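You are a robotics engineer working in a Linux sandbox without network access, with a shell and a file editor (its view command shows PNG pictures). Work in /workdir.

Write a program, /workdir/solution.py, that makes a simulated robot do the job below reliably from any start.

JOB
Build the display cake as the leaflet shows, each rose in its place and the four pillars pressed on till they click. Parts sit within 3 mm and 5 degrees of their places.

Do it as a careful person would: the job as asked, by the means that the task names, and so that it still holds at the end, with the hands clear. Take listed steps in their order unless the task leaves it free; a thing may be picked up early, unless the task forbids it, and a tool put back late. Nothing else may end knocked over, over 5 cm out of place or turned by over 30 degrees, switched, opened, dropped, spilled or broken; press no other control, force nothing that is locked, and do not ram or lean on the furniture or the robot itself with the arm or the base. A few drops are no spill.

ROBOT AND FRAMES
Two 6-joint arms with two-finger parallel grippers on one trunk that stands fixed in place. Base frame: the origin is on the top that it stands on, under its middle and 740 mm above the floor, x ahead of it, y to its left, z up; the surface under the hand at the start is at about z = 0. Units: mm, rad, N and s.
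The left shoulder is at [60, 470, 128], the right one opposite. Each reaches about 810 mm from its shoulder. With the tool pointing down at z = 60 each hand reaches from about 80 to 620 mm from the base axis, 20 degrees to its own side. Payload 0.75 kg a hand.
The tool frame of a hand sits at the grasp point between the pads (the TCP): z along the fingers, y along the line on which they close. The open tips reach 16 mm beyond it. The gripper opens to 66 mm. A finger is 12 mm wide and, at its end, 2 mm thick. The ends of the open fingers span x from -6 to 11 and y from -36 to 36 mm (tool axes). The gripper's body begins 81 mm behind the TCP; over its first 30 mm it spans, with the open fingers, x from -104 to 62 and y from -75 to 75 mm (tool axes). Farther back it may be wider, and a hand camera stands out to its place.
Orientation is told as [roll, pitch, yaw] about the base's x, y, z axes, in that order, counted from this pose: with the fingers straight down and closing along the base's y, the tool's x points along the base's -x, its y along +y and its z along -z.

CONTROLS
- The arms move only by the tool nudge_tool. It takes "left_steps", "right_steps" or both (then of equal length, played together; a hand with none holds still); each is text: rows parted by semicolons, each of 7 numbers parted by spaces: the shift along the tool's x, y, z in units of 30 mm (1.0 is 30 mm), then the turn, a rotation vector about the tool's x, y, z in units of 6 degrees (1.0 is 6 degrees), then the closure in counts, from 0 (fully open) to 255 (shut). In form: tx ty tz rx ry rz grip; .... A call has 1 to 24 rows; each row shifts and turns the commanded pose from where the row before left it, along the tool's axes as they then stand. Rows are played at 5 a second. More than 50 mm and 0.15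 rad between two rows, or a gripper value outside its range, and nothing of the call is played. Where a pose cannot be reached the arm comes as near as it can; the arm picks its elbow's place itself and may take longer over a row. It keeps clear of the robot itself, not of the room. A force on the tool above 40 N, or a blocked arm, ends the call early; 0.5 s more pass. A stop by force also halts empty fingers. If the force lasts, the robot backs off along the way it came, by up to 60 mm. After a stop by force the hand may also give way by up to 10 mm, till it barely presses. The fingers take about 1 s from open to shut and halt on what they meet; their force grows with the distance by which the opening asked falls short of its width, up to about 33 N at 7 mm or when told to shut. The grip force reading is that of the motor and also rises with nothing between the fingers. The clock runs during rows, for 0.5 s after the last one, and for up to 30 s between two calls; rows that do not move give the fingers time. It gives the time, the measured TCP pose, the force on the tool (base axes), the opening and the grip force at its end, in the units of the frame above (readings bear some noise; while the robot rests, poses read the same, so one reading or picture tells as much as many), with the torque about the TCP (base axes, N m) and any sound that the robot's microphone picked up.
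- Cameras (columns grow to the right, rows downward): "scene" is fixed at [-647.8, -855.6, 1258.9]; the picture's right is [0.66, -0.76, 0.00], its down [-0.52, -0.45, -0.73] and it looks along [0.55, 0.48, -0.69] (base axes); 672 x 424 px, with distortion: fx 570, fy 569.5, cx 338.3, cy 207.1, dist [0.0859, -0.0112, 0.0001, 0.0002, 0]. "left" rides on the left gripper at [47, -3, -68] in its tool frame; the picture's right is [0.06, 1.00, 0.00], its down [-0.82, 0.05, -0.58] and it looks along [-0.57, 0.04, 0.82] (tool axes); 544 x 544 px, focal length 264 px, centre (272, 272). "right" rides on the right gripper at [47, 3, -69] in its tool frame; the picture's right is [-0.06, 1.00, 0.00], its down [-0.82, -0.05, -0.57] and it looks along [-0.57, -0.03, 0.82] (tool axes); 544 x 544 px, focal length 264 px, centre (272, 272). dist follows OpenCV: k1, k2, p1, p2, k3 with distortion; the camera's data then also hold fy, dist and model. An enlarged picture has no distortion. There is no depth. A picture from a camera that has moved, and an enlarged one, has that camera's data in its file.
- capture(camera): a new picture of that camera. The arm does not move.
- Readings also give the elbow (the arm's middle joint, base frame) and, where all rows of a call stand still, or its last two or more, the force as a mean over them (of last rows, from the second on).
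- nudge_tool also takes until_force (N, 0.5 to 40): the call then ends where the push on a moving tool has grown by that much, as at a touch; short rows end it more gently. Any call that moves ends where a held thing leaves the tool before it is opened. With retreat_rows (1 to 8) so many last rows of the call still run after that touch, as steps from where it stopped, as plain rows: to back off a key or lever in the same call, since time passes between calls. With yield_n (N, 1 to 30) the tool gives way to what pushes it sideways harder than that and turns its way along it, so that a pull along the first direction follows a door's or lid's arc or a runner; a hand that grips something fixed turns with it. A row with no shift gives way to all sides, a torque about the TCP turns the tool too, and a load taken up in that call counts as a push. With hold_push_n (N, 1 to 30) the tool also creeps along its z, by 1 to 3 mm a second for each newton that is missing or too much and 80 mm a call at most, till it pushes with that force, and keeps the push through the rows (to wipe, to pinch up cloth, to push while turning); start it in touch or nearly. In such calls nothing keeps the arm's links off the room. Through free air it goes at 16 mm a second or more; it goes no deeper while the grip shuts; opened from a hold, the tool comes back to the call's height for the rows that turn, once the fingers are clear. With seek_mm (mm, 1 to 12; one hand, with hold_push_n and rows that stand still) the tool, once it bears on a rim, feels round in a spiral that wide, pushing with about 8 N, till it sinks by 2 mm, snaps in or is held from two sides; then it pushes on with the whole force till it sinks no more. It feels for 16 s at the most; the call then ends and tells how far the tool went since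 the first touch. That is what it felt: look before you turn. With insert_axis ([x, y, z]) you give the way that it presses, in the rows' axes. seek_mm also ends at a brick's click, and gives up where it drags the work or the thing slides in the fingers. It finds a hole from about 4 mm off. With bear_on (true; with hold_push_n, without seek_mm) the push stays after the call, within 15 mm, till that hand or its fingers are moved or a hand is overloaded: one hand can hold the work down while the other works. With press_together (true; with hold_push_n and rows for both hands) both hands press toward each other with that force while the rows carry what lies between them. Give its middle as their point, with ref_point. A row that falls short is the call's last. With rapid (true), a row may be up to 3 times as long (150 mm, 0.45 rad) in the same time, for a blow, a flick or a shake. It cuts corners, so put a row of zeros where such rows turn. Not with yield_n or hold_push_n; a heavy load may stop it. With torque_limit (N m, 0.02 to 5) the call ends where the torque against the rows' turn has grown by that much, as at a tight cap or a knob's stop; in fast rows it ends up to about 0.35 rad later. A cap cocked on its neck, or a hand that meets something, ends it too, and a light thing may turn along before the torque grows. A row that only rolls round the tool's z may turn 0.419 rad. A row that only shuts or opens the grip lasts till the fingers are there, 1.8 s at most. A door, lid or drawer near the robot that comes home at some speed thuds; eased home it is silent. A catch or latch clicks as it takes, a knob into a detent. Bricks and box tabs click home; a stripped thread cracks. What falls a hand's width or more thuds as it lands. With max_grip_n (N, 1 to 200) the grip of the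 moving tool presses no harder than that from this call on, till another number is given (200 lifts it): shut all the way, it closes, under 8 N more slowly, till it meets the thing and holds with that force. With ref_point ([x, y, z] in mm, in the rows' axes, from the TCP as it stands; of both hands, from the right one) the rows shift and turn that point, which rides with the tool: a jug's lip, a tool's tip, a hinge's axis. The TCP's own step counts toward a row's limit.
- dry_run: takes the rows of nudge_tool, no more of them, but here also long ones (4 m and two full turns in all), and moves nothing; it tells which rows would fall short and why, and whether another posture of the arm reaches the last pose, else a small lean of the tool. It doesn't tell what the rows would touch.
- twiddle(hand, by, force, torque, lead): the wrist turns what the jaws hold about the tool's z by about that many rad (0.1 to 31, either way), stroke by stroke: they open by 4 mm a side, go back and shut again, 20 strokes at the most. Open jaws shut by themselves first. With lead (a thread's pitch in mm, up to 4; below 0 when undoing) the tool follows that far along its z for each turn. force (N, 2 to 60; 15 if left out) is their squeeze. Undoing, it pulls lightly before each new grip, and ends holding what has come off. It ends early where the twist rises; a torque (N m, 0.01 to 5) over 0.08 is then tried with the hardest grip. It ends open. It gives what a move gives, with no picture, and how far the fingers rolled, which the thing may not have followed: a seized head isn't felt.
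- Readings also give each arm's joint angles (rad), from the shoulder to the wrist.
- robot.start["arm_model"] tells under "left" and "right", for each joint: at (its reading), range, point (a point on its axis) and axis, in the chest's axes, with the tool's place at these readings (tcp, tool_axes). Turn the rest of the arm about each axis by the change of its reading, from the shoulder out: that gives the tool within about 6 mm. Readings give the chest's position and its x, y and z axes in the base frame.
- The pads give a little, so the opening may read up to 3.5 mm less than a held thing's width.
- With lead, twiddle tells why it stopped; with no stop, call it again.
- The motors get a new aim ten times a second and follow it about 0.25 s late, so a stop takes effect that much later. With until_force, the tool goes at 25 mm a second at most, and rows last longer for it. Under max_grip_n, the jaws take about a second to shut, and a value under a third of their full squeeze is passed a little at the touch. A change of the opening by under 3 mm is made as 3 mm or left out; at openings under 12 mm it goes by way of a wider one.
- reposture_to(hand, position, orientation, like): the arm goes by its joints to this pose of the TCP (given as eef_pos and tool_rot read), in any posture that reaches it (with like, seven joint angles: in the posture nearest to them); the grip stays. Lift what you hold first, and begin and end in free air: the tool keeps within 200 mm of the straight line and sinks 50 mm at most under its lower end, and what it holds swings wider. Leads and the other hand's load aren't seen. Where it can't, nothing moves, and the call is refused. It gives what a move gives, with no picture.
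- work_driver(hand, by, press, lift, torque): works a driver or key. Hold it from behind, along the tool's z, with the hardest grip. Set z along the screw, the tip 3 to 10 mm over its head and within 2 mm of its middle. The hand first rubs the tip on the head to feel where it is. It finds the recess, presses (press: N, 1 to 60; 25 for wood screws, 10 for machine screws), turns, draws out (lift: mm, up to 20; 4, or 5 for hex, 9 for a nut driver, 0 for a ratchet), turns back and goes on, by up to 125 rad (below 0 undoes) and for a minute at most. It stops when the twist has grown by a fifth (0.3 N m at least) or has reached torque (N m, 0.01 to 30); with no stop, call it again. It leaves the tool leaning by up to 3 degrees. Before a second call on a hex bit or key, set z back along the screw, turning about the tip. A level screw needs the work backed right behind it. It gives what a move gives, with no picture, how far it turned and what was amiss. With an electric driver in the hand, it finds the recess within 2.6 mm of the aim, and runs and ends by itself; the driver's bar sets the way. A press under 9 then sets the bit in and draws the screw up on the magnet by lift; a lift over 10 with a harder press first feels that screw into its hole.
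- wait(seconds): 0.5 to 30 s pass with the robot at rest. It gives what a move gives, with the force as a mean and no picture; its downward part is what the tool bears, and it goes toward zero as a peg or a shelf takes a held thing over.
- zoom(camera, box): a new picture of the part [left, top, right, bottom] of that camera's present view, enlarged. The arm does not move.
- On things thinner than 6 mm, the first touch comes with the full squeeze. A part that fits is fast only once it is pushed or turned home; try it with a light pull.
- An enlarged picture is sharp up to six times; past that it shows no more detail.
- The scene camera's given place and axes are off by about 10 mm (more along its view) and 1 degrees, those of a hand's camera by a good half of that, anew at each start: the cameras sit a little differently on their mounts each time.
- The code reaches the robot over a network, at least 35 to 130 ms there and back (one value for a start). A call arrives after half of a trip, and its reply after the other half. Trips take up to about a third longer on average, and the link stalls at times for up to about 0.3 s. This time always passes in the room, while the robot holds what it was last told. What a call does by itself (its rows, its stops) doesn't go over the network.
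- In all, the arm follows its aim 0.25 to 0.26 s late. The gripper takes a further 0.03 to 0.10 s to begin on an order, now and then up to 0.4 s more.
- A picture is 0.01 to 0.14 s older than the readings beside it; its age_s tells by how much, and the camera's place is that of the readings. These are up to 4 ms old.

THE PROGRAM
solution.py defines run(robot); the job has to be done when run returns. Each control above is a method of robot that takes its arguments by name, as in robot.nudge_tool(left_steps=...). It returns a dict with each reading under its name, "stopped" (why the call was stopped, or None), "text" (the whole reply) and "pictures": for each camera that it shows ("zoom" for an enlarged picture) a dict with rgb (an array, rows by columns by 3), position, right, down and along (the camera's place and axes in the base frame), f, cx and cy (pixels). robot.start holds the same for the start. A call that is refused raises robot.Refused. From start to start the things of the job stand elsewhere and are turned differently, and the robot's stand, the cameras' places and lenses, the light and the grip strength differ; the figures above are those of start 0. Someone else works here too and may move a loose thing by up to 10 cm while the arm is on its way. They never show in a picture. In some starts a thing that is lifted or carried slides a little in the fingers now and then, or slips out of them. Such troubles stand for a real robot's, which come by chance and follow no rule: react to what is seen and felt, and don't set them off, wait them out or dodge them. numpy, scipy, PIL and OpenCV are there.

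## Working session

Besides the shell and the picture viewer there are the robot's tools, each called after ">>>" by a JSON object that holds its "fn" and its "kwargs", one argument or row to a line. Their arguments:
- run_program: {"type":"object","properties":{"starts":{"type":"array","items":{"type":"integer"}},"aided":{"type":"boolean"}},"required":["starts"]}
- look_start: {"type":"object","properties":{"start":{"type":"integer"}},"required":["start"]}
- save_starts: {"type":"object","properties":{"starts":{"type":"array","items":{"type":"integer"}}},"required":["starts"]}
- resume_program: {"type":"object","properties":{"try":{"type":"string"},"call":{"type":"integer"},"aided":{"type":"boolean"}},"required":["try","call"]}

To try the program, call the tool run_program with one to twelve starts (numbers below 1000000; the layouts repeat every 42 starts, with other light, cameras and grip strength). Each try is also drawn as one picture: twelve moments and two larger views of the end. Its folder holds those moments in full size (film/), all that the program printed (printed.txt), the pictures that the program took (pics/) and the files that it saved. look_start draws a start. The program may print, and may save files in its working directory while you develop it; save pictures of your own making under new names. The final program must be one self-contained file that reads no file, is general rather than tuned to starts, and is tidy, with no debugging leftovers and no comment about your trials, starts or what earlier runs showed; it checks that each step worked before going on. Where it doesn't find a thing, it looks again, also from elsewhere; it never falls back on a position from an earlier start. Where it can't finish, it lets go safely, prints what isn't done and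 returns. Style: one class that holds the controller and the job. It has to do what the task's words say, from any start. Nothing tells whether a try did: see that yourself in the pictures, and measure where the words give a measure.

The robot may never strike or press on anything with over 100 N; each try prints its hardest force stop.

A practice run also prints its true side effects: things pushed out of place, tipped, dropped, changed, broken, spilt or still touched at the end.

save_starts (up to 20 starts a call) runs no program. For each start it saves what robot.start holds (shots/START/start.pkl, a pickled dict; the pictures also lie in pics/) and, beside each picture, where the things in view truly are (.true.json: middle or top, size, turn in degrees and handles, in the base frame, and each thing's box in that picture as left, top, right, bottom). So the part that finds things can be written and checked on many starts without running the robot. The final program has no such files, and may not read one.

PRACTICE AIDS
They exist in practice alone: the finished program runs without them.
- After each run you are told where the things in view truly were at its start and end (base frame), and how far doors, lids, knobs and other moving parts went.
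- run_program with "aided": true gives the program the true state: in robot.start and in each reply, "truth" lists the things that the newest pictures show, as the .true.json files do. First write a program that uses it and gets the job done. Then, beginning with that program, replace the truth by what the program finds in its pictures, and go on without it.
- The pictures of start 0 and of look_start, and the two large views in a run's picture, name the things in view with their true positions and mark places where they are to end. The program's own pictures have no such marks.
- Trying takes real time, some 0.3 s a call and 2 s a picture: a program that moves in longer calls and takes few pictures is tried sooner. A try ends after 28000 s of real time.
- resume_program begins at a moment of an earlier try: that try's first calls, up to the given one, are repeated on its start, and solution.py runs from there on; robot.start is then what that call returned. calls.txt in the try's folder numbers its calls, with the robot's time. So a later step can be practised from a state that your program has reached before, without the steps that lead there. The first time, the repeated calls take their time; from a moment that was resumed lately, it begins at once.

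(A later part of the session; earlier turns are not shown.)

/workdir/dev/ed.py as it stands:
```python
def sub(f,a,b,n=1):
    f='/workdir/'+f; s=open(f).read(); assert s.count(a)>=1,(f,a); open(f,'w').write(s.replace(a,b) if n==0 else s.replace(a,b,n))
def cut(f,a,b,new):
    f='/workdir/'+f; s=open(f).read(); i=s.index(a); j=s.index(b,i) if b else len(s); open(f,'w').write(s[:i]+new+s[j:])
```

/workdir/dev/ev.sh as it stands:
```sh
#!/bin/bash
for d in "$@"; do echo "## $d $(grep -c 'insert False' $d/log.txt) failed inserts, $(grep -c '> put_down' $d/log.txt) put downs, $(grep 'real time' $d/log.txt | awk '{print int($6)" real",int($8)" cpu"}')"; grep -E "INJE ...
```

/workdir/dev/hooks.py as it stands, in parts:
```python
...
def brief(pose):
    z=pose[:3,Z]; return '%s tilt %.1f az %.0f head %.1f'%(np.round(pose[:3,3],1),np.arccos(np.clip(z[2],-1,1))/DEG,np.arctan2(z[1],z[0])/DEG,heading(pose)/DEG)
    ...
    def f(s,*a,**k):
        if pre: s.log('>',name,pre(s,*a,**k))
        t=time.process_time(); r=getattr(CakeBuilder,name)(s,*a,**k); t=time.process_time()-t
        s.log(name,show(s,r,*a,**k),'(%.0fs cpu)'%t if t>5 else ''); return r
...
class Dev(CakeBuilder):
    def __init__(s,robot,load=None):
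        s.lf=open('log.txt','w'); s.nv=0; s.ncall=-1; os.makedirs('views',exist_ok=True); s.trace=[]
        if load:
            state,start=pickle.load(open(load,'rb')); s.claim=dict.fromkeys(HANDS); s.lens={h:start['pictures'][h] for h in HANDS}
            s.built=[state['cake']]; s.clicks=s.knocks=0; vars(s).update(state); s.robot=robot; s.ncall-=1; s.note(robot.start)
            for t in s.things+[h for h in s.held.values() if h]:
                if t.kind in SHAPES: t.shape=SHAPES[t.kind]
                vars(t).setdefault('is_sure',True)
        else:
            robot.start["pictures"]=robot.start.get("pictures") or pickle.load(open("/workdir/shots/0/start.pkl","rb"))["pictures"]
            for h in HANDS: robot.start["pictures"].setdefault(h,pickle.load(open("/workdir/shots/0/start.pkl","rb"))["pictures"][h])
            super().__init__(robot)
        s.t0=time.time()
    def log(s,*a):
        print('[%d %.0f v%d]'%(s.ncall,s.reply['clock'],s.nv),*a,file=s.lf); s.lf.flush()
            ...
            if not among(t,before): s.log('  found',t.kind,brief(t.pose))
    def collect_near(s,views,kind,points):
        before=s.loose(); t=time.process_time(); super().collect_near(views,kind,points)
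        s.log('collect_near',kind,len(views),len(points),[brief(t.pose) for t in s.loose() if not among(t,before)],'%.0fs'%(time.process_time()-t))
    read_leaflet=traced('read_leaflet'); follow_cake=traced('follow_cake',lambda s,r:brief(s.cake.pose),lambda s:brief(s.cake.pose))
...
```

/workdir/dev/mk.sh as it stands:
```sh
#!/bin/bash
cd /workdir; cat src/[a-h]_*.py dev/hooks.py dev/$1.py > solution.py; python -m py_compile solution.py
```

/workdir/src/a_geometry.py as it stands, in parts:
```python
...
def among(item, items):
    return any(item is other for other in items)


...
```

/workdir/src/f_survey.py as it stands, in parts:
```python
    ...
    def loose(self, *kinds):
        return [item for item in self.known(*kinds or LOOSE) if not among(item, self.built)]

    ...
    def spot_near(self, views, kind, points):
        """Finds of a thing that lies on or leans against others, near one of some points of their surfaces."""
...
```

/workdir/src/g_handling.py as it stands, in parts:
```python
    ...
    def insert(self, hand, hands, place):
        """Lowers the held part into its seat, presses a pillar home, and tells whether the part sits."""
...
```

```bash
cd /workdir; cat src/g_handling.py
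```

```text
    # --- finding a part

    def near_hand(self, point):
        return "left" if point[Y] > -40 else "right"

    def inspect(self, item):
        """Looks closely at a loose thing from two sides and finds it afresh; None if it isn't there."""
        point, level = middle_of(item.shape, item.pose), carry(item.pose, corners(item.shape))[:, Z].min()
        hand, views = self.near_hand(point), []
        self.park(OTHER[hand])
        for elevation in ((68, 86), (38, 54)):
            across = azimuth_of(point - views[0].pose[:3, 3]) if views else None
            if self.take_viewpoint(hand, point, (200, 250), elevation, across=across, clear=30, skip=[item]):
                views.append(self.look(hand, point, 200 + span_of(item.shape) / 2))
        self.forget([item])
        if level < 30:
            self.review(views)
        weak = [other for other in self.loose(item.kind) if other.score < 0.7 and self.showing(views, other)]
        self.forget(weak)
        if self.missing(item.kind):
            points = [np.r_[point[:2], level + rise] for rise in (0, 12, 24)]
            self.adopt(weak + self.spot_near(views, item.kind, points))
        ways = [(length(middle_of(other.shape, other.pose) - point), other) for other in self.loose(item.kind)]
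        found = min(ways + [(30, None)], key=lambda way: way[0])[1]
        if found:
            found.is_sure = True
        return found

    def search_table(self, point):
        """Looks over the table, first round a point, until no thing is missing."""
        places = [(x, y) for x in (140, 300, 480) for y in (-440, -220, 0, 220, 420)]
        for x, y in [point[:2]] + sorted(places, key=lambda place: length(place - point[:2])):
            if not any(self.missing(kind) for kind in LOOSE):
                break
            hand = self.near_hand((x, y))
            self.park(OTHER[hand])
            view = self.overview(hand, x, y)
            if view:
                self.review([view])

    def take_stock(self):
        """Searches the table for missing things and has a closer look at doubtful ones."""
        for _ in range(12):
            self.search_table(self.last_point)
            doubtful = [item for item in self.loose() if not item.is_sure]
            if not doubtful:
                break
            self.inspect(doubtful[0])

    def search_on(self, kind, bases, points):
        """Looks for a missing part on top of some things that stand together, and at some points over them."""
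        spots, views = np.stack(grid(*[np.arange(-3, 4) * span_of(SHAPES[kind]) * 0.9] * 2, [0]), 1), []
        for item in filter(lambda item: item.kind in TOPS, bases):
            height, radius = TOPS[item.kind]
            points = points + list(carry(item.pose, spots[length(spots) < radius] + (0, 0, height)))
        middle = np.r_[bases[0].pose[:2, 3], np.max(points, 0)[Z]]
        for hand in HANDS if bases is self.built else [self.near_hand(middle)] * 2:
            self.park(OTHER[hand])
            for elevation in ((60, 80), (30, 45)):
                if self.take_viewpoint(hand, middle, (260, 320), elevation, clear=80, skip=bases):
                    views.append(self.look(hand, middle, 340))
        self.adopt(self.spot_near(views, kind, points))

    def locate(self, kind, seat):
        """The loose part of a kind that is easiest to bring to a seat, freshly measured, or None."""
        if self.missing(kind) and length((self.last_point - self.cake.pose[:3, 3])[:2]) < 170:
            self.search_on(kind, self.built, [seat[:3, 3]])
        self.take_stock()
        for bases, points in [(self.built, [seat[:3, 3]])] + [([item], []) for item in self.loose(*TOPS)]:
            if self.missing(kind):
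                self.search_on(kind, bases, points)
        items = self.loose(kind)
        if len(items) > 1:
            moves = [self.direct_move(item, item.pose, seat) for item in items]
            items = [items[np.argmin([(move.cost if move else 50) - (item.pose[Z, 3] > 50) * 100
                                      for item, move in zip(items, moves)])]]
        if not items:
            return None
        self.last_point = items[0].pose[:3, 3]
        item = self.inspect(items[0])
        if item:
            self.take_stock()
        return item if among(item, self.things) else None

    # --- choosing a grip

    def grip_costs(self, hand, tools, opening, lift, skip=(), least=1.5):
        """How awkward it is to grip a part with the tool at these poses, and to lift it from there."""
        options = dict(opening=opening, skip=skip, least=least)
        costs = self.strain(hand, tools, **options)
        free = np.isfinite(costs)
        if free.any():
            costs[free] += 0.5 * self.strain(hand, shift(z=lift) @ tools[free], **options)
            for tool, penalty in self.barred[hand]:
                costs[free] += 1 / (1 / penalty + (apart(tool, tools[free], 50) / 20) ** 4)
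        return costs

    def takes(self, item, source, is_final):
        """The best ways to pick a part up from a pose, for each hand and family of grips."""
        found = []
        for hand, family in itertools.product(HANDS, HANDLING[item.kind].grips):
            if is_final and not family.is_final:
                continue
            costs = family.costs[:, None] + self.grip_costs(hand, source @ family.tools, family.opening, LIFT, [item])
            ways = [way for way in np.argsort(costs.min(1))[:16] if np.isfinite(costs[way].min())]
            if ways:
                found.append(Record(hand=hand, family=family, tools=family.tools[ways], costs=costs[ways].min(1),
                                    grips=family.tools[ways, costs[ways].argmin(1)], is_final=is_final))
        return found

    def best_move(self, item, takes, target):
        """Of these ways to pick a part up, the best one to bring it to a pose; or None."""
        moves, lift = [], HANDLING[item.kind].depth + HOVER
        for take in takes:
            costs = self.grip_costs(take.hand, target @ take.tools, take.family.opening, lift, [item])
            costs += take.costs[:, None]
            way, spin = np.unravel_index(costs.argmin(), costs.shape)
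            moves.append(Record(hand=take.hand, family=take.family, grip=take.grips[way], is_final=take.is_final,
                                target=target @ take.tools[way, spin] @ inverse(take.grips[way]), cost=costs.min()))
        return min((move for move in moves if move.cost < 50), key=lambda move: move.cost, default=None)

    def direct_move(self, item, source, seat):
        return self.best_move(item, self.takes(item, source, True), seat)

    def free_poses(self, item, tilt, count):
        """Some random poses in which a part rests at a tilt on the table, clear of all other things."""
        rests, balls = resting(item.kind, tilt), shape_balls(item.shape)
        poses = shift(*self.random.uniform((120, -420), (480, 420), (count, 2)).T) @ self.random.choice(rests, count)
        return poses[np.min(self.thing_gaps(carry(poses, balls[:, :3]), balls[:, 3], [item]), 0) >= FAR]

    def detour(self, item, seat):
        """A move to a free place on the table from which the part can be brought to its seat.

        Where there is none, any move will do that brings the part nearer to the middle; else None.
        """
        takes, moves = self.takes(item, item.pose, False), []
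        if not takes:
            return None
        for tilt in HANDLING[item.kind].rests:
            for pose in sorted(self.free_poses(item, tilt, 500), key=lambda pose: pose[Y, 3] * item.pose[Y, 3] < 0):
                second = self.direct_move(item, pose, seat)
                first = second and self.best_move(item, takes, pose)
                if first:
                    first.cost += second.cost
                    moves.append(first)
                if len(moves) == 5:
                    return min(moves, key=lambda move: move.cost)
        if moves:
            return min(moves, key=lambda move: move.cost)
        poses = np.vstack([self.free_poses(item, tilt, 200) for tilt in LOOSE[item.kind].tilts])
        moves = (self.best_move(item, takes, pose) for pose in sorted(poses, key=lambda pose: abs(pose[Y, 3])))
        return next(filter(None, moves), None)

    def plan(self, item, seat):
        """The next move for a part: straight to its seat, or first to a better pose on the table."""
        for _ in range(12):
            move = self.direct_move(item, item.pose, seat) or self.detour(item, seat)
            if not move:
                break
            self.park(OTHER[move.hand])
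            self.grip(move.hand, move.family.opening)
            tool = item.pose @ move.grip
            if self.permits(move.hand, shift(z=[150, LIFT, -1.5]) @ tool):
                return move
            self.barred[move.hand].append((tool, 1000))
        return None

    # --- picking up and putting down

    def push_clear(self, item):
        """Pushes a part that can't be gripped away from its neighbours, with the shut fingertips."""
        points, middle = carry(item.pose, shape_balls(item.shape)[:, :3]), middle_of(item.shape, item.pose)
        pushes = []
        for way, hand in itertools.product(turn(Z, np.array(COARSE) * DEG)[:, :3, X], HANDS):
            swept = points + np.linspace(0, LIFT, 6)[:, None, None] * way
            gaps = np.array(self.thing_gaps(swept, np.zeros(len(points)), [item]) + [np.full(6, FAR)])
            if np.any(gaps < np.minimum(gaps[:, :1], 0) - 1) or not self.on_table(swept[-1]).all():
                continue
            tip = middle + (np.min((points - middle) @ way) - 8) * way
            toward, lean, roll = self.random.uniform(0, (360, 55, 360), (200, 3)).T * DEG
            tools = (shift(*tip[:2], points[:, Z].min() + 9) @ turn(Z, toward) @ turn(Y, lean) @ turn(Z, roll)
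                     @ DOWN @ shift(z=-16))
            costs = (self.grip_costs(hand, tools, 1, LIFT) + np.sum(FAR - gaps[:, -1]) / 10
                     + self.grip_costs(hand, shift(*way * LIFT) @ tools, 1, LIFT, [item]))
            pushes.append(Record(cost=costs.min(), hand=hand, tool=tools[costs.argmin()], way=way * LIFT))
        push = min(pushes, key=lambda push: push.cost, default=None)
        if not push or push.cost > 50:
            return
        hand, above = push.hand, shift(z=LIFT) @ push.tool
        self.barred[hand].append((push.tool, 5))
        self.park(OTHER[hand])
        self.grip(hand, 0, 15)
        if self.travel(hand, above):
            if self.settle(hand, above, 3) and self.settle(hand, push.tool, 1.5):
                self.steer(hand, shift(*push.way) @ push.tool, 6)
            self.steer(hand, shift(z=LIFT) @ self.tool(hand))
        self.grip(hand, FULL_OPENING)

    def holds(self, hand):
        """Whether the fingers are still about as far apart as the held part is wide."""
        return -5 < self.opening[hand] - self.held[hand].family.width < 7

    def pick(self, item, move):
        """Picks a part up and tells whether it is in the hand."""
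        hand, middle = move.hand, middle_of(item.shape, item.pose)
        above = shift(z=LIFT) @ item.pose @ move.grip
        if not (self.travel(hand, above) and self.settle(hand, above, 3)):
            return False
        view = self.mask(self.look(hand, middle, 2 * span_of(item.shape)), middle, [item])
        fit = judge([view], item.kind, item.pose, (3, 3, 0.5, 0.01, 0.01, 0.05))
        if fit.score < 0.5:
            return False
        item.pose = fit.pose
        tool = item.pose @ move.grip
        stages = ((22, 2.5), (8, 1.5), (0, 0.8))
        if not all(self.settle(hand, shift(z=height) @ tool, within) for height, within in stages):
            self.steer(hand, above)
            return False
        self.grip(hand, 0, HANDLING[item.kind].squeeze)
        self.held[hand] = Record(kind=item.kind, shape=item.shape, family=move.family,
                                 pose=inverse(self.tool(hand)) @ item.pose)
        self.forget([item])
        if not self.holds(hand):
            self.let_go(hand)
            return False
        self.steer(hand, above)
        return True

    def measure_in_hand(self, hand):
        """Finds how the part sits in the fingers, from the hand's own camera; tells whether it is there."""
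        held = self.held[hand]
        if not self.holds(hand):
            return False
        view = self.look(hand, middle_of(held.shape, self.tool(hand) @ held.pose), 2 * span_of(held.shape))
        view, tool, fits = self.mask(view, skip=[held, *self.things]), self.tool(hand), []
        for angle in (0, 15, -15, 30, -30):
            fits.append(fit_pose([view], held.shape, tool @ turn(Y, angle * DEG) @ held.pose,
                                 (2, 2, 2, 0.1, 0.1, 0.1), (5, 3, 2, 1, 0.7)))
            if fits[-1][1] > 0.7:
                break
        pose, quality = max(fits, key=lambda fit: fit[1])
        if quality > 0.4:
            held.pose = inverse(tool) @ pose
        return quality > 0.4

    def let_go(self, hand):
        """Opens the fingers and lifts them clear; returns the part where it then should be."""
        held, tool = self.held[hand], self.tool(hand)
        self.held[hand] = None
        self.grip(hand, held.family.opening)
        self.steer(hand, shift(z=LIFT) @ tool)
        item = thing(held.kind, tool @ held.pose)
        self.things.append(item)
        return item

    def lower(self, hand, goal, heights):
        """Lowers the held part through these heights over a pose until it bears; returns the height reached."""
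        held, trim = self.held[hand], self.trim[hand]
        for height in heights:
            is_free = self.steer(hand, shift(z=height) @ goal @ inverse(held.pose))
            reached = (self.tool(hand) @ held.pose - goal)[Z, 3]
            bears = reached - height > (1.5 if self.force[hand][Z] > 7 else 6)
            if bears or not (is_free and self.holds(hand)):
                break
        if is_free:
            self.trim[hand] = trim
        return reached

    def put_down(self, hand, pose):
        """Lays the held part on the table at a pose, if it can be brought there."""
        held = self.held[hand]
        if not (self.measure_in_hand(hand) and self.travel(hand, shift(z=LIFT) @ pose @ inverse(held.pose))):
            return
        self.measure_in_hand(hand)
        if all(self.settle(hand, shift(z=height) @ pose @ inverse(held.pose), 1.5) for height in (20, 7)):
            self.lower(hand, pose, (3, 1, 0))
            self.last_point = self.let_go(hand).pose[:3, 3]

    def give_up(self, hand):
        """Frees a hand: a part that it still holds is laid on a free place of the table."""
        for _ in range(6):
            if not (self.held[hand] and self.holds(hand)):
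                break
            self.park(OTHER[hand])
            pose = self.free_place(hand)
            if pose is not None:
                self.put_down(hand, pose)
        if self.held[hand]:
            self.last_point = self.tool(hand)[:3, 3]
            self.forget([self.let_go(hand)])

    def free_place(self, hand):
        """A pose on the table, clear of all things, in which the held part can be put down; or None."""
        held, handling = self.held[hand], HANDLING[self.held[hand].kind]
        for tilt in handling.rests + LOOSE[held.kind].tilts:
            poses = self.free_poses(held, tilt, 200)[:, None] @ turn(Z, np.arange(0, 360, handling.period) * DEG)
            poses = poses.reshape(-1, 4, 4)
            costs = self.grip_costs(hand, poses @ inverse(held.pose), held.family.opening, LIFT, least=0.5)
            if np.isfinite(costs).any():
                return poses[costs.argmin()]
        return None

    # --- fitting a part

    def move_cake(self, pose):
        moved = standing(pose) @ inverse(self.cake.pose)
        for item in self.built:
            item.pose = moved @ item.pose

    def follow_cake(self):
        """Draws the hands back and finds the cake again, since someone has moved it."""
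        views = []
        for hand in HANDS:
            self.park(hand)
        for hand in HANDS:
            views.append(self.overview(hand, *self.cake.pose[:2, 3]))
            self.park(hand)
        views = [self.mask(view, skip=self.things) for view in views if view]
        if views:
            pose, quality = trace_cake(views, merged(self.built, self.cake.pose), self.cake.pose)
            if quality > 0.5:
                self.move_cake(pose)

    def register(self, views):
        """Finds the cake, with all that is on it, in views and corrects their poses by it.

        Where the views show that it is gone, it is looked for, and False is returned.
        """
        shape = merged(self.built, self.cake.pose)
        masked = [self.mask(view, self.cake.pose[:3, 3] + (0, 0, PLATE_TOP), self.built) for view in views]
        if sum(len(outline_points(view, shape, self.cake.pose)[0]) for view in masked) < 30:
            return True
        pose, quality = fit_pose(masked, shape, self.cake.pose, (2, 2, 0.01, 1e-4, 1e-4, 0.015), (3, 2, 1))
        if quality < 0.4:
            self.follow_cake()
            return False
        self.move_cake(pose)
        for view, clear in zip(views, masked):
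            seen, _ = fit_pose([clear], shape, self.cake.pose, (0.6, 0.6, 0.6, 0.003, 0.003, 0.003), (1.5, 1, 0.6))
            view.pose = self.cake.pose @ inverse(seen) @ view.pose
        return True

    def measure_over_cake(self, hands, item, pose):
        """A part's pose over the cake as the hands' cameras see it, and the fit's quality."""
        middle = middle_of(item.shape, pose)
        aim = (middle + np.r_[pose[:2, 3], PLATE_TOP]) / 2
        views = [self.look(hand, aim, 150 + middle[Z] - PLATE_TOP) for hand in hands]
        if not self.register(views):
            return pose, 0.0
        masked = [self.mask(view, middle, [item]) for view in views]
        spread = (2, 2, 2, 0.06, 0.06, 0.06)
        if item.kind == "upper plate" and pose[Z, 3] > PLATE_TOP + PILLAR_HEIGHT + 1:
            pose = turned_to_pins(masked, fit_pose(masked, item.shape[:2], pose, spread, (4, 2, 1))[0])
        return fit_pose(masked, item.shape, pose, spread, (4, 2, 1, 0.6))

    def measure_held(self, hand, hands):
        """Measures the held part over the cake; returns how far off it was thought to be (infinite: not seen)."""
        self.rest(1.0)
        held, tool = self.held[hand], self.tool(hand)
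        pose, quality = self.measure_over_cake(hands, held, tool @ held.pose)
        if quality < 0.45:
            return np.inf
        held.pose, before = inverse(tool) @ pose, held.pose
        return apart(before, held.pose, 30)

    def handiest_turn(self, hand, place):
        """Of the turns in which the held part fits a place, the one that suits the arm best; or None.

        Once the part is over the cake, it is turned only for a clear gain.
        """
        held, handling = self.held[hand], HANDLING[self.held[hand].kind]
        places = place @ turn(Z, np.arange(0, 360, handling.period) * DEG)
        tools = self.cake.pose @ places @ inverse(held.pose)
        costs = self.grip_costs(hand, tools, held.family.opening, handling.depth + HOVER / 2, least=-0.5)
        costs[0] -= length((tools[0] - self.tool(hand))[:2, 3]) < 40
        return places[costs.argmin()] if np.isfinite(costs.min()) else None

    def watch(self, hand, place):
        """Brings the other hand's camera to where it sees the held part from the side, and measures the part.

        Returns the hands whose cameras see it, or None.
        """
        held, handling = self.held[hand], HANDLING[self.held[hand].kind]
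        self.measure_in_hand(hand)
        if not (self.holds(hand) and self.register([self.look(hand, carry(self.cake.pose, [place[:3, 3]])[0], 250)])):
            return None
        seat = self.cake.pose @ place
        tool = seat @ inverse(held.pose)
        self.claim[hand] = list(self.joints_for(hand, shift(z=[-10, 15, LIFT + 10]) @ tool))
        is_there = self.take_viewpoint(OTHER[hand], seat[:3, 3] + (0, 0, handling.depth + 8), (150, 240),
                                       handling.watch, across=azimuth_of((tool @ self.eye(hand))[:3, Z]), clear=25,
                                       skip=self.known(*TOPS))
        self.claim[hand] = None
        if is_there:
            self.measure_held(hand, HANDS)
            return HANDS
        return None if held.kind == "upper plate" else [hand]

    def fit_part(self, hand, place):
        """Fits the held part to a place (in the cake's frame); returns the hands that see it there, or None."""
        held, hands = self.held[hand], None
        depth = HANDLING[held.kind].depth

        def hover(height):
            return shift(z=depth + height) @ self.cake.pose @ place @ inverse(held.pose)

        if not self.measure_in_hand(hand):
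            return None
        for _ in range(9):
            place = self.handiest_turn(hand, place) if self.holds(hand) else None
            if place is None:
                break
            if not hands or apart(self.tool(hand), hover(14), 120) > 40:
                self.park(OTHER[hand])
                is_over = any(self.holds(hand) and self.travel(hand, hover(height)) for height in (HOVER, HOVER / 2))
                hands = self.watch(hand, place) if is_over else None
            elif (self.settle(hand, hover(12), 2) and self.measure_held(hand, hands) < 6
                  and self.settle(hand, hover(5), 1) and self.measure_held(hand, hands) < 2.5
                  and self.settle(hand, hover(3), 0.6) and self.insert(hand, hands, place)):
                return hands
            else:
                self.settle(hand, shift(z=max(hover(14)[Z, 3] - self.tool(hand)[Z, 3], 0)) @ self.tool(hand), 3)
        return None

    def insert(self, hand, hands, place):
        """Lowers the held part into its seat, presses a pillar home, and tells whether the part sits."""
        held, clicks = self.held[hand], self.clicks
        depth = HANDLING[held.kind].depth
        reached = self.lower(hand, self.cake.pose @ place, np.r_[depth - 1.5:1:-3, 0, 0])
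        is_in = reached < depth - 4 and self.holds(hand)
        if held.kind == "pillar":
            return self.clicks > clicks or (is_in and self.press(hand))
        return (is_in and np.isfinite(self.measure_held(hand, hands))
                and self.sits(self.tool(hand) @ held.pose, place, held.kind, 1.5))

    def press(self, hand):
        """Presses the held part straight down, harder and harder, until it clicks; then eases off."""
        start, clicks = self.joints[hand] + self.trim[hand], self.clicks
        foot = self.tool(hand) @ self.held[hand].pose
        nearby = self.tool(hand, self.joints[hand] + np.eye(6) * 1e-3) @ self.held[hand].pose
        levers = (foot - nearby)[:, Z, 3] * 1e3
        for force in range(3, 28, 3):
            goal = start + force * levers / JOINT_STIFFNESS + JOINT_FRICTION * np.tanh(levers / 30)
            is_free = self.play(hand, np.linspace(self.command[hand], goal, 3)[1:])
            has_slid = (foot - self.tool(hand) @ self.held[hand].pose)[Z, 3] > 6
            if self.clicks > clicks or has_slid or not is_free:
                break
        self.drive(hand, self.joints[hand], 10)
        return self.clicks > clicks

    def sits(self, pose, place, kind, slack=1.0):
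        """Whether a part at this pose is in its place."""
        off = inverse(self.cake.pose @ place) @ pose
        period = HANDLING[kind].period
        turned = abs((heading(off) / DEG + period / 2) % period - period / 2) if period > 15 else 0
        return length(off[:3, 3]) < 2.2 * slack and max(tilt_of(off), turned) < 3.5 * slack
```

```bash
cd /workdir; python - <<'E'
import sys; sys.path.insert(0,'dev')
from ed import *
sub('dev/hooks.py',"""    def collect_near(s,views,kind,points):
        before=s.loose(); t=time.process_time(); super().collect_near(views,kind,points)
        s.log('collect_near',kind,len(views),len(points),[brief(t.pose) for t in s.loose() if not among(t,before)],'%.0fs'%(time.process_time()-t))""",
"""    def spot_near(s,views,kind,points):
        t=time.process_time(); r=super().spot_near(views,kind,points)
        s.log('spot_near',kind,len(views),len(points),[(brief(f.pose),round(f.score,2)) for f in sorted(r,key=lambda f:-f.score)[:2]],'%.0fs'%(time.process_time()-t)); return r""")
sub('dev/hooks.py',"vars(t).setdefault('is_sure',True)","vars(t).setdefault('is_sure',True); vars(t).setdefault('score',1)")
sub('dev/ev.sh','collect_near','spot_near')
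E
dev/mk.sh x6; ls runs | tail -3; df -h /workdir | tail -1; du -sh runs
```

```text
026_start3
026_start5
026_start6
/dev/vda        252G   15G   67G  19% /
13G	runs
```

>>> {"fn": "run_program", "kwargs": {
  "starts": [42,43,44,45,46,47,48,49,50,51,52,53]
}}

```text
start 42: the program ran to its end; ended at 1426 s after 1180 calls; force stops 0; side effects: none; picture: runs/027_start42/film.png
truly, at the start (base frame, mm): bottom tier middle [300.0, 0.0, 49.0], turned -90.0 degrees; red paste rose middle [493.0, 217.0, 18.0], turned -178.0 degrees; pink paste rose middle [93.0, 335.0, 18.0], turned 123.0 degrees; yellow paste rose middle [392.0, 319.0, 18.0], turned 120.0 degrees; white paste rose middle [113.0, 167.0, 18.0], turned 11.0 degrees; upper plate middle [375.0, -215.0, 17.0], turned -90.0 degrees; top tier middle [381.0, 208.0, 24.0], turned -85.0 degrees; heart topper middle [441.0, 396.0, 31.0], turned -65.0 degrees; cake pillar middle [118.0, -69.0, 11.0], turned 83.0 degrees; cake pillar middle [356.0, -330.0, 11.0], turned -90.0 degrees; cake pillar middle [240.0, -383.0, 11.0], turned 177.0 degrees; cake pillar middle [166.0, -287.0, 11.0], turned 112.0 degrees; flower block middle [270.0, 275.0, 12.0], turned -90.0 degrees; display cake leaflet middle [558.0, -250.0, 133.0], turned -91.0 degrees
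truly, at the end (base frame, mm): bottom tier middle [299.0, -2.0, 49.0], turned -90.0 degrees; red paste rose middle [300.0, -2.0, 92.0], turned 64.0 degrees; pink paste rose middle [231.0, 52.0, 84.0], turned -100.0 degrees; yellow paste rose middle [213.0, -2.0, 84.0], turned -36.0 degrees; white paste rose middle [232.0, -56.0, 84.0], turned -7.0 degrees; upper plate middle [299.0, -1.0, 170.0], turned 90.0 degrees; top tier middle [298.0, -1.0, 189.0], turned -106.0 degrees; heart topper middle [297.0, -1.0, 232.0], turned 93.0 degrees; cake pillar middle [263.0, -38.0, 124.0], turned -87.0 degrees; cake pillar middle [335.0, 34.0, 124.0], turned -88.0 degrees; cake pillar middle [335.0, -38.0, 124.0], turned -89.0 degrees; cake pillar middle [263.0, 34.0, 124.0], turned -90.0 degrees; flower block middle [270.0, 275.0, 12.0], turned -90.0 degrees; display cake leaflet middle [558.0, -250.0, 133.0], turned -91.0 degrees
The cake is built.

start 43: the program ran to its end; ended at 1150 s after 886 calls; force stops 0; side effects: none; picture: runs/027_start43/film.png
truly, at the start (base frame, mm): bottom tier middle [350.0, -50.0, 49.0], turned -90.0 degrees; red paste rose middle [488.0, 269.0, 18.0], turned -63.0 degrees; pink paste rose middle [169.0, 143.0, 18.0], turned 45.0 degrees; yellow paste rose middle [394.0, 309.0, 18.0], turned -60.0 degrees; white paste rose middle [572.0, 100.0, 18.0], turned -11.0 degrees; upper plate middle [422.0, -259.0, 17.0], turned -90.0 degrees; top tier middle [440.0, 157.0, 24.0], turned -85.0 degrees; heart topper middle [390.0, 400.0, 31.0], turned 144.0 degrees; cake pillar middle [160.0, -191.0, 11.0], turned -5.0 degrees; cake pillar middle [294.0, -336.0, 11.0], turned 45.0 degrees; cake pillar middle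 [281.0, -262.0, 11.0], turned 15.0 degrees; cake pillar middle [361.0, -449.0, 11.0], turned 50.0 degrees; flower block middle [320.0, 225.0, 12.0], turned -90.0 degrees; display cake leaflet middle [608.0, -287.0, 133.0], turned -89.0 degrees
truly, at the end (base frame, mm): bottom tier middle [348.0, -54.0, 49.0], turned -90.0 degrees; pink paste rose middle [280.0, -1.0, 84.0], turned 155.0 degrees; yellow paste rose middle [262.0, -54.0, 84.0], turned -136.0 degrees; white paste rose middle [280.0, -108.0, 84.0], turned -90.0 degrees; upper plate middle [348.0, -55.0, 170.0], turned -1.0 degrees; top tier middle [348.0, -56.0, 189.0], turned -135.0 degrees; heart topper middle [349.0, -55.0, 232.0], turned 89.0 degrees; cake pillar middle [384.0, -90.0, 124.0], turned -46.0 degrees; cake pillar middle [312.0, -90.0, 124.0], turned -52.0 degrees; cake pillar middle [312.0, -18.0, 124.0], turned -74.0 degrees; display cake leaflet middle [608.0, -287.0, 133.0], turned -89.0 degrees; flower block middle [320.0, 225.0, 12.0], turned -90.0 degrees
The cake is built.

start 44: the program ran to its end; ended at 1209 s after 963 calls; force stops 0; side effects: none; picture: runs/027_start44/film.png
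truly, at the start (base frame, mm): bottom tier middle [350.0, 46.0, 49.0], turned -91.0 degrees; red paste rose middle [370.0, 299.0, 22.0], turned -146.0 degrees; pink paste rose middle [583.0, 383.0, 18.0], turned -119.0 degrees; yellow paste rose middle [172.0, 259.0, 18.0], turned 25.0 degrees; white paste rose middle [503.0, 402.0, 18.0], turned -12.0 degrees; upper plate middle [415.0, -180.0, 17.0], turned -104.0 degrees; top tier middle [553.0, 177.0, 24.0], turned -4.0 degrees; heart topper middle [148.0, 335.0, 31.0], turned 73.0 degrees; cake pillar middle [178.0, -180.0, 11.0], turned -58.0 degrees; cake pillar middle [249.0, -250.0, 11.0], turned -107.0 degrees; cake pillar middle [214.0, -376.0, 11.0], turned -175.0 degrees; cake pillar middle [398.0, -349.0, 11.0], turned 108.0 degrees; flower block middle [320.0, 325.0, 12.0], turned -90.0 degrees; display cake leaflet middle [628.0, -236.0, 133.0], turned -89.0 degrees
truly, at the end (base frame, mm): bottom tier middle [348.0, 42.0, 49.0], turned -91.0 degrees; red paste rose middle [349.0, 41.0, 92.0], turned -151.0 degrees; pink paste rose middle [282.0, 97.0, 84.0], turned -152.0 degrees; yellow paste rose middle [262.0, 44.0, 84.0], turned -8.0 degrees; white paste rose middle [279.0, -10.0, 84.0], turned -154.0 degrees; upper plate middle [348.0, 42.0, 170.0], turned -91.0 degrees; top tier middle [349.0, 42.0, 189.0], turned -22.0 degrees; heart topper middle [349.0, 42.0, 232.0], turned -92.0 degrees; cake pillar middle [384.0, 5.0, 124.0], turned -59.0 degrees; cake pillar middle [312.0, 7.0, 124.0], turned -72.0 degrees; cake pillar middle [313.0, 79.0, 124.0], turned -73.0 degrees; flower block middle [320.0, 325.0, 12.0], turned -90.0 degrees; display cake leaflet middle [628.0, -236.0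, 133.0], turned -89.0 degrees
The cake is built.

start 45: the program ran to its end; ended at 1253 s after 990 calls; force stops 0; side effects: none; picture: runs/027_start45/film.png
truly, at the start (base frame, mm): bottom tier middle [300.0, -50.0, 49.0], turned -90.0 degrees; red paste rose middle [239.0, 409.0, 22.0], turned -124.0 degrees; pink paste rose middle [387.0, 130.0, 18.0], turned -139.0 degrees; yellow paste rose middle [75.0, 226.0, 18.0], turned -69.0 degrees; white paste rose middle [134.0, 111.0, 18.0], turned 4.0 degrees; upper plate middle [375.0, -381.0, 17.0], turned -90.0 degrees; top tier middle [515.0, 228.0, 24.0], turned -21.0 degrees; heart topper middle [501.0, 11.0, 31.0], turned -6.0 degrees; cake pillar middle [309.0, -510.0, 11.0], turned 55.0 degrees; cake pillar middle [227.0, -330.0, 11.0], turned -129.0 degrees; cake pillar middle [287.0, -234.0, 11.0], turned -49.0 degrees; flower block middle [270.0, 225.0, 12.0], turned -90.0 degrees; display cake leaflet middle [558.0, -273.0, 133.0], turned -89.0 degrees
truly, at the end (base frame, mm): bottom tier middle [299.0, -53.0, 49.0], turned -90.0 degrees; red paste rose middle [299.0, -52.0, 92.0], turned 180.0 degrees; pink paste rose middle [231.0, 1.0, 84.0], turned 161.0 degrees; yellow paste rose middle [212.0, -53.0, 84.0], turned -17.0 degrees; white paste rose middle [231.0, -106.0, 84.0], turned -76.0 degrees; upper plate middle [299.0, -53.0, 170.0], turned 0.0 degrees; top tier middle [299.0, -53.0, 189.0], turned -64.0 degrees; heart topper middle [299.0, -52.0, 232.0], turned -90.0 degrees; cake pillar middle [335.0, -89.0, 124.0], turned -11.0 degrees; cake pillar middle [335.0, -17.0, 124.0], turned -30.0 degrees; cake pillar middle [263.0, -89.0, 124.0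], turned -91.0 degrees; flower block middle [270.0, 225.0, 12.0], turned -90.0 degrees; display cake leaflet middle [558.0, -273.0, 133.0], turned -89.0 degrees
The cake is built.

start 46: the program ran to its end; ended at 1343 s after 1042 calls; force stops 0; side effects: none; picture: runs/027_start46/film.png
truly, at the start (base frame, mm): bottom tier middle [318.0, -49.0, 49.0], turned -90.0 degrees; red paste rose middle [102.0, 117.0, 18.0], turned 169.0 degrees; pink paste rose middle [341.0, 111.0, 18.0], turned -8.0 degrees; yellow paste rose middle [497.0, 167.0, 18.0], turned 75.0 degrees; white paste rose middle [108.0, 318.0, 18.0], turned 61.0 degrees; upper plate middle [375.0, -265.0, 17.0], turned -90.0 degrees; top tier middle [417.0, 368.0, 24.0], turned 3.0 degrees; heart topper middle [370.0, 233.0, 31.0], turned 102.0 degrees; cake pillar middle [237.0, -345.0, 11.0], turned -94.0 degrees; cake pillar middle [73.0, -148.0, 11.0], turned -53.0 degrees; cake pillar middle [391.0, -378.0, 11.0], turned 81.0 degrees; cake pillar middle [320.0, -387.0, 11.0], turned -102.0 degrees; flower block middle [270.0, 225.0, 12.0], turned -90.0 degrees; display cake leaflet middle [567.0, -264.0, 133.0], turned -91.0 degrees
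truly, at the end (base frame, mm): bottom tier middle [234.0, -71.0, 49.0], turned -90.0 degrees; red paste rose middle [234.0, -72.0, 92.0], turned 89.0 degrees; pink paste rose middle [166.0, -17.0, 84.0], turned 38.0 degrees; yellow paste rose middle [148.0, -71.0, 84.0], turned -53.0 degrees; white paste rose middle [166.0, -124.0, 84.0], turned 121.0 degrees; upper plate middle [234.0, -72.0, 170.0], turned 0.0 degrees; top tier middle [235.0, -72.0, 189.0], turned -87.0 degrees; heart topper middle [235.0, -72.0, 232.0], turned 89.0 degrees; cake pillar middle [270.0, -107.0, 124.0], turned -29.0 degrees; cake pillar middle [198.0, -107.0, 124.0], turned -106.0 degrees; cake pillar middle [198.0, -35.0, 124.0], turned -74.0 degrees; cake pillar middle [270.0, -35.0, 124.0], turned -71.0 degrees; flower block middle [270.0, 225.0, 12.0], turned -90.0 degrees; display cake leaflet middle [567.0, -264.0, 133.0], turned -91.0 degrees
The cake is built.

start 47: the program ran to its end; ended at 1247 s after 968 calls; force stops 0; side effects: none; picture: runs/027_start47/film.png
truly, at the start (base frame, mm): bottom tier middle [336.0, -66.0, 49.0], turned -91.0 degrees; red paste rose middle [477.0, 339.0, 18.0], turned -153.0 degrees; pink paste rose middle [128.0, -7.0, 18.0], turned -84.0 degrees; yellow paste rose middle [445.0, 439.0, 18.0], turned -154.0 degrees; white paste rose middle [420.0, 283.0, 18.0], turned -92.0 degrees; upper plate middle [431.0, -310.0, 17.0], turned -75.0 degrees; top tier middle [469.0, 178.0, 24.0], turned 114.0 degrees; heart topper middle [125.0, 269.0, 31.0], turned -73.0 degrees; cake pillar middle [288.0, -255.0, 11.0], turned 54.0 degrees; cake pillar middle [385.0, -468.0, 11.0], turned -26.0 degrees; cake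 pillar middle [216.0, -333.0, 11.0], turned 92.0 degrees; cake pillar middle [279.0, -506.0, 11.0], turned 153.0 degrees; flower block middle [320.0, 225.0, 12.0], turned -90.0 degrees; display cake leaflet middle [627.0, -302.0, 133.0], turned -90.0 degrees
truly, at the end (base frame, mm): bottom tier middle [334.0, -72.0, 49.0], turned -91.0 degrees; red paste rose middle [334.0, -72.0, 92.0], turned 90.0 degrees; pink paste rose middle [266.0, -17.0, 84.0], turned -30.0 degrees; yellow paste rose middle [247.0, -71.0, 84.0], turned 105.0 degrees; white paste rose middle [264.0, -125.0, 84.0], turned 152.0 degrees; upper plate middle [333.0, -72.0, 170.0], turned -92.0 degrees; top tier middle [333.0, -73.0, 189.0], turned 116.0 degrees; heart topper middle [333.0, -72.0, 232.0], turned -92.0 degrees; cake pillar middle [369.0, -108.0, 124.0], turned -85.0 degrees; cake pillar middle [298.0, -35.0, 124.0], turned -74.0 degrees; cake pillar middle [297.0, -107.0, 124.0], turned -124.0 degrees; flower block middle [320.0, 225.0, 12.0], turned -90.0 degrees; display cake leaflet middle [627.0, -302.0, 133.0], turned -90.0 degrees
The cake is built.

start 48: the program ran to its end; ended at 1355 s after 993 calls; force stops 0; side effects: none; picture: runs/027_start48/film.png
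truly, at the start (base frame, mm): bottom tier middle [250.0, -50.0, 49.0], turned -90.0 degrees; red paste rose middle [522.0, 328.0, 23.0], turned -115.0 degrees; pink paste rose middle [312.0, 222.0, 18.0], turned 81.0 degrees; yellow paste rose middle [123.0, 319.0, 18.0], turned -115.0 degrees; white paste rose middle [454.0, 130.0, 18.0], turned -162.0 degrees; upper plate middle [325.0, -265.0, 17.0], turned -90.0 degrees; top tier middle [335.0, 140.0, 24.0], turned -90.0 degrees; heart topper middle [453.0, -26.0, 31.0], turned 151.0 degrees; cake pillar middle [189.0, -370.0, 11.0], turned 153.0 degrees; cake pillar middle [320.0, -389.0, 11.0], turned -83.0 degrees; cake pillar middle [126.0, -252.0, 11.0], turned 82.0 degrees; cake pillar middle [218.0, -496.0, 11.0], turned -40.0 degrees; display cake leaflet middle [515.0, -300.0, 133.0], turned -90.0 degrees; flower block middle [220.0, 225.0, 12.0], turned -90.0 degrees
truly, at the end (base frame, mm): bottom tier middle [249.0, -52.0, 49.0], turned -90.0 degrees; red paste rose middle [250.0, -52.0, 92.0], turned 150.0 degrees; pink paste rose middle [181.0, 1.0, 84.0], turned -84.0 degrees; yellow paste rose middle [162.0, -51.0, 84.0], turned -113.0 degrees; white paste rose middle [181.0, -106.0, 84.0], turned 99.0 degrees; upper plate middle [249.0, -53.0, 170.0], turned 0.0 degrees; top tier middle [249.0, -53.0, 189.0], turned -121.0 degrees; heart topper middle [249.0, -53.0, 232.0], turned 91.0 degrees; cake pillar middle [285.0, -89.0, 124.0], turned -123.0 degrees; cake pillar middle [214.0, -16.0, 124.0], turned -70.0 degrees; cake pillar middle [213.0, -88.0, 124.0], turned -114.0 degrees; cake pillar middle [286.0, -17.0, 124.0], turned -49.0 degrees; display cake leaflet middle [515.0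, -300.0, 133.0], turned -90.0 degrees; flower block middle [220.0, 225.0, 12.0], turned -90.0 degrees
The cake is built.

start 49: the program ran to its end; ended at 1870 s after 1459 calls; force stops 0; side effects: none; picture: runs/027_start49/film.png
truly, at the start (base frame, mm): bottom tier middle [323.0, -1.0, 49.0], turned -87.0 degrees; red paste rose middle [254.0, 246.0, 18.0], turned 24.0 degrees; pink paste rose middle [592.0, 191.0, 18.0], turned 115.0 degrees; yellow paste rose middle [519.0, 259.0, 18.0], turned 8.0 degrees; white paste rose middle [507.0, 361.0, 18.0], turned 66.0 degrees; upper plate middle [415.0, -238.0, 17.0], turned -104.0 degrees; top tier middle [422.0, 239.0, 24.0], turned 13.0 degrees; heart topper middle [508.0, 65.0, 31.0], turned -46.0 degrees; cake pillar middle [201.0, -168.0, 11.0], turned -14.0 degrees; cake pillar middle [309.0, -380.0, 11.0], turned -156.0 degrees; cake pillar middle [221.0, -246.0, 11.0], turned -164.0 degrees; cake pillar middle [464.0, -394.0, 11.0], turned -13.0 degrees; flower block middle [320.0, 275.0, 12.0], turned -90.0 degrees; display cake leaflet middle [623.0, -275.0, 133.0], turned -92.0 degrees
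truly, at the end (base frame, mm): bottom tier middle [322.0, -4.0, 49.0], turned -87.0 degrees; red paste rose middle [322.0, -4.0, 92.0], turned 34.0 degrees; pink paste rose middle [251.0, 46.0, 84.0], turned 46.0 degrees; yellow paste rose middle [235.0, -9.0, 84.0], turned -87.0 degrees; white paste rose middle [257.0, -61.0, 84.0], turned -57.0 degrees; upper plate middle [322.0, -4.0, 170.0], turned 3.0 degrees; top tier middle [322.0, -4.0, 189.0], turned -40.0 degrees; heart topper middle [321.0, -3.0, 232.0], turned -88.0 degrees; cake pillar middle [288.0, -42.0, 124.0], turned -122.0 degrees; cake pillar middle [284.0, 30.0, 124.0], turned -76.0 degrees; cake pillar middle [360.0, -38.0, 124.0], turned -121.0 degrees; flower block middle [320.0, 275.0, 12.0], turned -90.0 degrees; display cake leaflet middle [623.0, -275.0, 133.0], turned -92.0 degrees
The cake is built.

start 50: the program ran to its end; ended at 1319 s after 987 calls; force stops 0; side effects: none; picture: runs/027_start50/film.png
truly, at the start (base frame, mm): bottom tier middle [300.0, -50.0, 49.0], turned -90.0 degrees; red paste rose middle [478.0, 258.0, 18.0], turned 20.0 degrees; pink paste rose middle [365.0, 271.0, 18.0], turned 29.0 degrees; yellow paste rose middle [501.0, 8.0, 18.0], turned -171.0 degrees; white paste rose middle [600.0, 102.0, 18.0], turned 92.0 degrees; upper plate middle [374.0, -273.0, 17.0], turned -97.0 degrees; top tier middle [365.0, 153.0, 24.0], turned -90.0 degrees; heart topper middle [347.0, 394.0, 31.0], turned 115.0 degrees; cake pillar middle [400.0, -427.0, 11.0], turned -99.0 degrees; cake pillar middle [180.0, -363.0, 11.0], turned -79.0 degrees; cake pillar middle [166.0, -230.0, 11.0], turned 20.0 degrees; cake pillar middle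 [250.0, -234.0, 11.0], turned 128.0 degrees; flower block middle [270.0, 225.0, 12.0], turned -90.0 degrees; display cake leaflet middle [575.0, -318.0, 133.0], turned -92.0 degrees
truly, at the end (base frame, mm): bottom tier middle [299.0, -52.0, 49.0], turned -90.0 degrees; red paste rose middle [299.0, -52.0, 92.0], turned -31.0 degrees; pink paste rose middle [231.0, 2.0, 84.0], turned 85.0 degrees; yellow paste rose middle [212.0, -51.0, 84.0], turned -55.0 degrees; white paste rose middle [230.0, -106.0, 84.0], turned -3.0 degrees; upper plate middle [300.0, -52.0, 170.0], turned 0.0 degrees; top tier middle [299.0, -52.0, 189.0], turned -107.0 degrees; heart topper middle [298.0, -52.0, 232.0], turned -88.0 degrees; cake pillar middle [336.0, -16.0, 124.0], turned -89.0 degrees; cake pillar middle [263.0, -88.0, 124.0], turned -52.0 degrees; cake pillar middle [335.0, -88.0, 124.0], turned -11.0 degrees; cake pillar middle [264.0, -16.0, 124.0], turned -110.0 degrees; display cake leaflet middle [575.0, -318.0, 133.0], turned -92.0 degrees; flower block middle [270.0, 225.0, 12.0], turned -90.0 degrees
The cake is built.

start 51: the program ran to its end; ended at 1321 s after 981 calls; force stops 0; side effects: none; picture: runs/027_start51/film.png
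truly, at the start (base frame, mm): bottom tier middle [368.0, -62.0, 49.0], turned -92.0 degrees; red paste rose middle [266.0, 326.0, 18.0], turned -84.0 degrees; pink paste rose middle [553.0, 107.0, 18.0], turned -45.0 degrees; yellow paste rose middle [86.0, 218.0, 18.0], turned -89.0 degrees; white paste rose middle [190.0, 324.0, 18.0], turned 139.0 degrees; upper plate middle [429.0, -415.0, 17.0], turned 7.0 degrees; top tier middle [430.0, 147.0, 24.0], turned -88.0 degrees; heart topper middle [415.0, 332.0, 31.0], turned -63.0 degrees; cake pillar middle [295.0, -233.0, 11.0], turned -15.0 degrees; cake pillar middle [244.0, -325.0, 11.0], turned 16.0 degrees; cake pillar middle [211.0, -470.0, 11.0], turned 45.0 degrees; cake pillar middle [455.0, -244.0, 11.0], turned -173.0 degrees; flower block middle [328.0, 238.0, 12.0], turned -86.0 degrees; display cake leaflet middle [623.0, -262.0, 133.0], turned -88.0 degrees
truly, at the end (base frame, mm): bottom tier middle [366.0, -66.0, 49.0], turned -92.0 degrees; red paste rose middle [366.0, -67.0, 92.0], turned 136.0 degrees; pink paste rose middle [299.0, -11.0, 84.0], turned -51.0 degrees; yellow paste rose middle [279.0, -64.0, 84.0], turned 58.0 degrees; white paste rose middle [296.0, -117.0, 84.0], turned -132.0 degrees; upper plate middle [366.0, -66.0, 170.0], turned -2.0 degrees; top tier middle [366.0, -65.0, 189.0], turned -168.0 degrees; heart topper middle [366.0, -64.0, 232.0], turned -91.0 degrees; cake pillar middle [401.0, -103.0, 124.0], turned -61.0 degrees; cake pillar middle [403.0, -31.0, 124.0], turned -105.0 degrees; cake pillar middle [331.0, -29.0, 124.0], turned -73.0 degrees; cake pillar middle [329.0, -101.0, 124.0], turned -77.0 degrees; flower block middle [328.0, 238.0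, 12.0], turned -86.0 degrees; display cake leaflet middle [623.0, -262.0, 133.0], turned -88.0 degrees
The cake is built.

start 52: the program ran to its end; ended at 1210 s after 917 calls; force stops 0; side effects: none; picture: runs/027_start52/film.png
truly, at the start (base frame, mm): bottom tier middle [350.0, -50.0, 49.0], turned -90.0 degrees; red paste rose middle [582.0, 74.0, 18.0], turned -82.0 degrees; pink paste rose middle [199.0, 158.0, 18.0], turned 133.0 degrees; yellow paste rose middle [238.0, 280.0, 18.0], turned -19.0 degrees; white paste rose middle [532.0, -15.0, 18.0], turned -87.0 degrees; upper plate middle [436.0, -261.0, 17.0], turned -91.0 degrees; top tier middle [426.0, 160.0, 24.0], turned -94.0 degrees; heart topper middle [598.0, 262.0, 31.0], turned -159.0 degrees; cake pillar middle [289.0, -445.0, 11.0], turned -137.0 degrees; cake pillar middle [248.0, -225.0, 11.0], turned 129.0 degrees; cake pillar middle [212.0, -313.0, 11.0], turned 168.0 degrees; cake pillar middle [436.0, -397.0, 11.0], turned 5.0 degrees; flower block middle [320.0, 225.0, 12.0], turned -90.0 degrees; display cake leaflet middle [626.0, -316.0, 133.0], turned -90.0 degrees
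truly, at the end (base frame, mm): bottom tier middle [349.0, -52.0, 49.0], turned -90.0 degrees; red paste rose middle [349.0, -52.0, 92.0], turned 119.0 degrees; pink paste rose middle [281.0, 3.0, 84.0], turned -141.0 degrees; yellow paste rose middle [263.0, -52.0, 84.0], turned 9.0 degrees; white paste rose middle [280.0, -105.0, 84.0], turned -90.0 degrees; upper plate middle [349.0, -52.0, 170.0], turned -90.0 degrees; top tier middle [348.0, -52.0, 189.0], turned -160.0 degrees; heart topper middle [348.0, -53.0, 232.0], turned 90.0 degrees; cake pillar middle [313.0, -16.0, 124.0], turned -75.0 degrees; cake pillar middle [385.0, -88.0, 124.0], turned -89.0 degrees; cake pillar middle [313.0, -88.0, 124.0], turned -89.0 degrees; display cake leaflet middle [626.0, -316.0, 133.0], turned -90.0 degrees; flower block middle [320.0, 225.0, 12.0], turned -90.0 degrees
The cake is built.

start 53: the program ran to its end; ended at 1324 s after 1043 calls; force stops 0; side effects: none; picture: runs/027_start53/film.png
truly, at the start (base frame, mm): 
truly, at the end (base frame, mm): bottom tier middle [337.0, -52.0, 49.0], turned -92.0 degrees; red paste rose middle [338.0, -52.0, 92.0], turned 177.0 degrees; pink paste rose middle [271.0, 4.0, 84.0], turned -107.0 degrees; yellow paste rose middle [251.0, -48.0, 84.0], turned -43.0 degrees; white paste rose middle [266.0, -104.0, 84.0], turned 73.0 degrees; upper plate middle [336.0, -53.0, 170.0], turned -2.0 degrees; top tier middle [336.0, -52.0, 189.0], turned 85.0 degrees; heart topper middle [336.0, -52.0, 232.0], turned -93.0 degrees; cake pillar middle [300.0, -87.0, 124.0], turned -129.0 degrees; cake pillar middle [303.0, -15.0, 124.0], turned -101.0 degrees; cake pillar middle [372.0, -90.0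, 124.0], turned -126.0 degrees; flower block middle [354.0, 230.0, 12.0], turned -89.0 degrees; display cake leaflet middle [632.0, -279.0, 133.0], turned -90.0 degrees
The cake is built.
```

```bash
cd /workdir; dev/ev.sh runs/027_*
```

```text
## runs/027_start42 9 failed inserts, 4 put downs, 1266 real 107 cpu
[77 147 v23] prepare True misfit 84.0333139871316
[960 1165 v215] GIVE UP right 27.0
## runs/027_start43 0 failed inserts, 0 put downs, 962 real 80 cpu
[83 156 v23] prepare True misfit 69.52609681316785
## runs/027_start44 0 failed inserts, 2 put downs, 1099 real 97 cpu
[77 154 v23] prepare True misfit 46.31845878637424
[233 392 v59] spot_near pink rose 2 3 [('[582.8 384.9   0.3] tilt 0.6 az 49 head 4.7', np.float64(0.6)), ('[582.7 384.9   0.2] tilt 0.6 az 6 head 2.6'
## runs/027_start45 0 failed inserts, 3 put downs, 1128 real 95 cpu
[79 152 v23] prepare True misfit 46.03126251081472
[786 1022 v173] NOTE stopped in row 7 (right hand): the held thing left the tool; the commanded pose is now the measured one ['stopped in row 7 (right
[786 1022 v173] travel failed right [295.07 -55.64 223.1 ]
[786 1022 v173] GIVE UP right 0.0
## runs/027_start46 0 failed inserts, 2 put downs, 1255 real 117 cpu
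[39 75 v11] cake not seen left
[56 109 v16] cake not seen right
[81 162 v23] prepare True misfit 39.8005089832585
[178 331 v43] > follow_cake [321.5 -44.7   0. ] tilt 0.0 az 0 head 1.1
[188 357 v45] follow_cake [239.3 -64.5   0. ] tilt 0.0 az 0 head 0.9 
[188 357 v45] watch None 
[638 871 v148] not permitted right [ 244.4 -354.3   17.9] tilt 138.9 az 87 head 86.9
[890 1176 v198] NOTE stopped in row 4 (left hand): the held thing left the tool; the commanded pose is now the measured one ['stopped in row 4 (left h
[890 1176 v198] in hand False 0.89 moved [ 0.  0.  0.  0. -0.  0.] open 22.6
[890 1176 v198] GIVE UP left 22.6
## runs/027_start47 1 failed inserts, 3 put downs, 1140 real 100 cpu
[61 115 v18] cake not seen right
[80 150 v23] prepare True misfit 58.56699283060773
## runs/027_start48 0 failed inserts, 3 put downs, 1203 real 99 cpu
[53 104 v15] cake not seen right
[78 150 v23] prepare True misfit 109.62151066396919
[678 959 v153] pick (False, 33.5, 0.0) 
[685 968 v155] inspect None 
## runs/027_start49 0 failed inserts, 5 put downs, 1615 real 159 cpu
[103 184 v32] cake not seen left
[121 221 v37] cake not seen right
[148 274 v45] cake not seen right
[153 282 v46] prepare True misfit 44.57474588993294
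[295 506 v80] NOTE None ['heard: thud']
[296 506 v81] pick (False, 44.1, 0.0) 
[303 518 v83] spot_near pink rose 2 3 [] 4s
[303 518 v83] inspect None 
[316 538 v87] spot_near pink rose 1 3 [] 2s
[316 538 v87] inspect None 
[350 595 v97] spot_near pink rose 1 3 [] 2s
[350 595 v97] inspect None 
[456 758 v115] spot_near pink rose 2 3 [('[229.  231.6  14. ] tilt 90.6 az 80 head -52.3', np.float64(0.7)), ('[228.7 232.1  15.7] tilt 94.0 az 80 hea
## runs/027_start50 1 failed inserts, 3 put downs, 1174 real 96 cpu
[12 20 v3] cake not seen left
[77 147 v23] prepare True misfit 41.1133388710426
## runs/027_start51 0 failed inserts, 1 put downs, 1244 real 171 cpu
[24 40 v7] cake not seen left
[154 294 v45] prepare True misfit 105.64818667523923
[812 1130 v194] GIVE UP left 35.9
## runs/027_start52 0 failed inserts, 3 put downs, 1109 real 94 cpu
[81 154 v23] prepare True misfit 36.78311430181707
## runs/027_start53 0 failed inserts, 5 put downs, 1278 real 130 cpu
[83 161 v23] prepare True misfit 44.19052284286451
```

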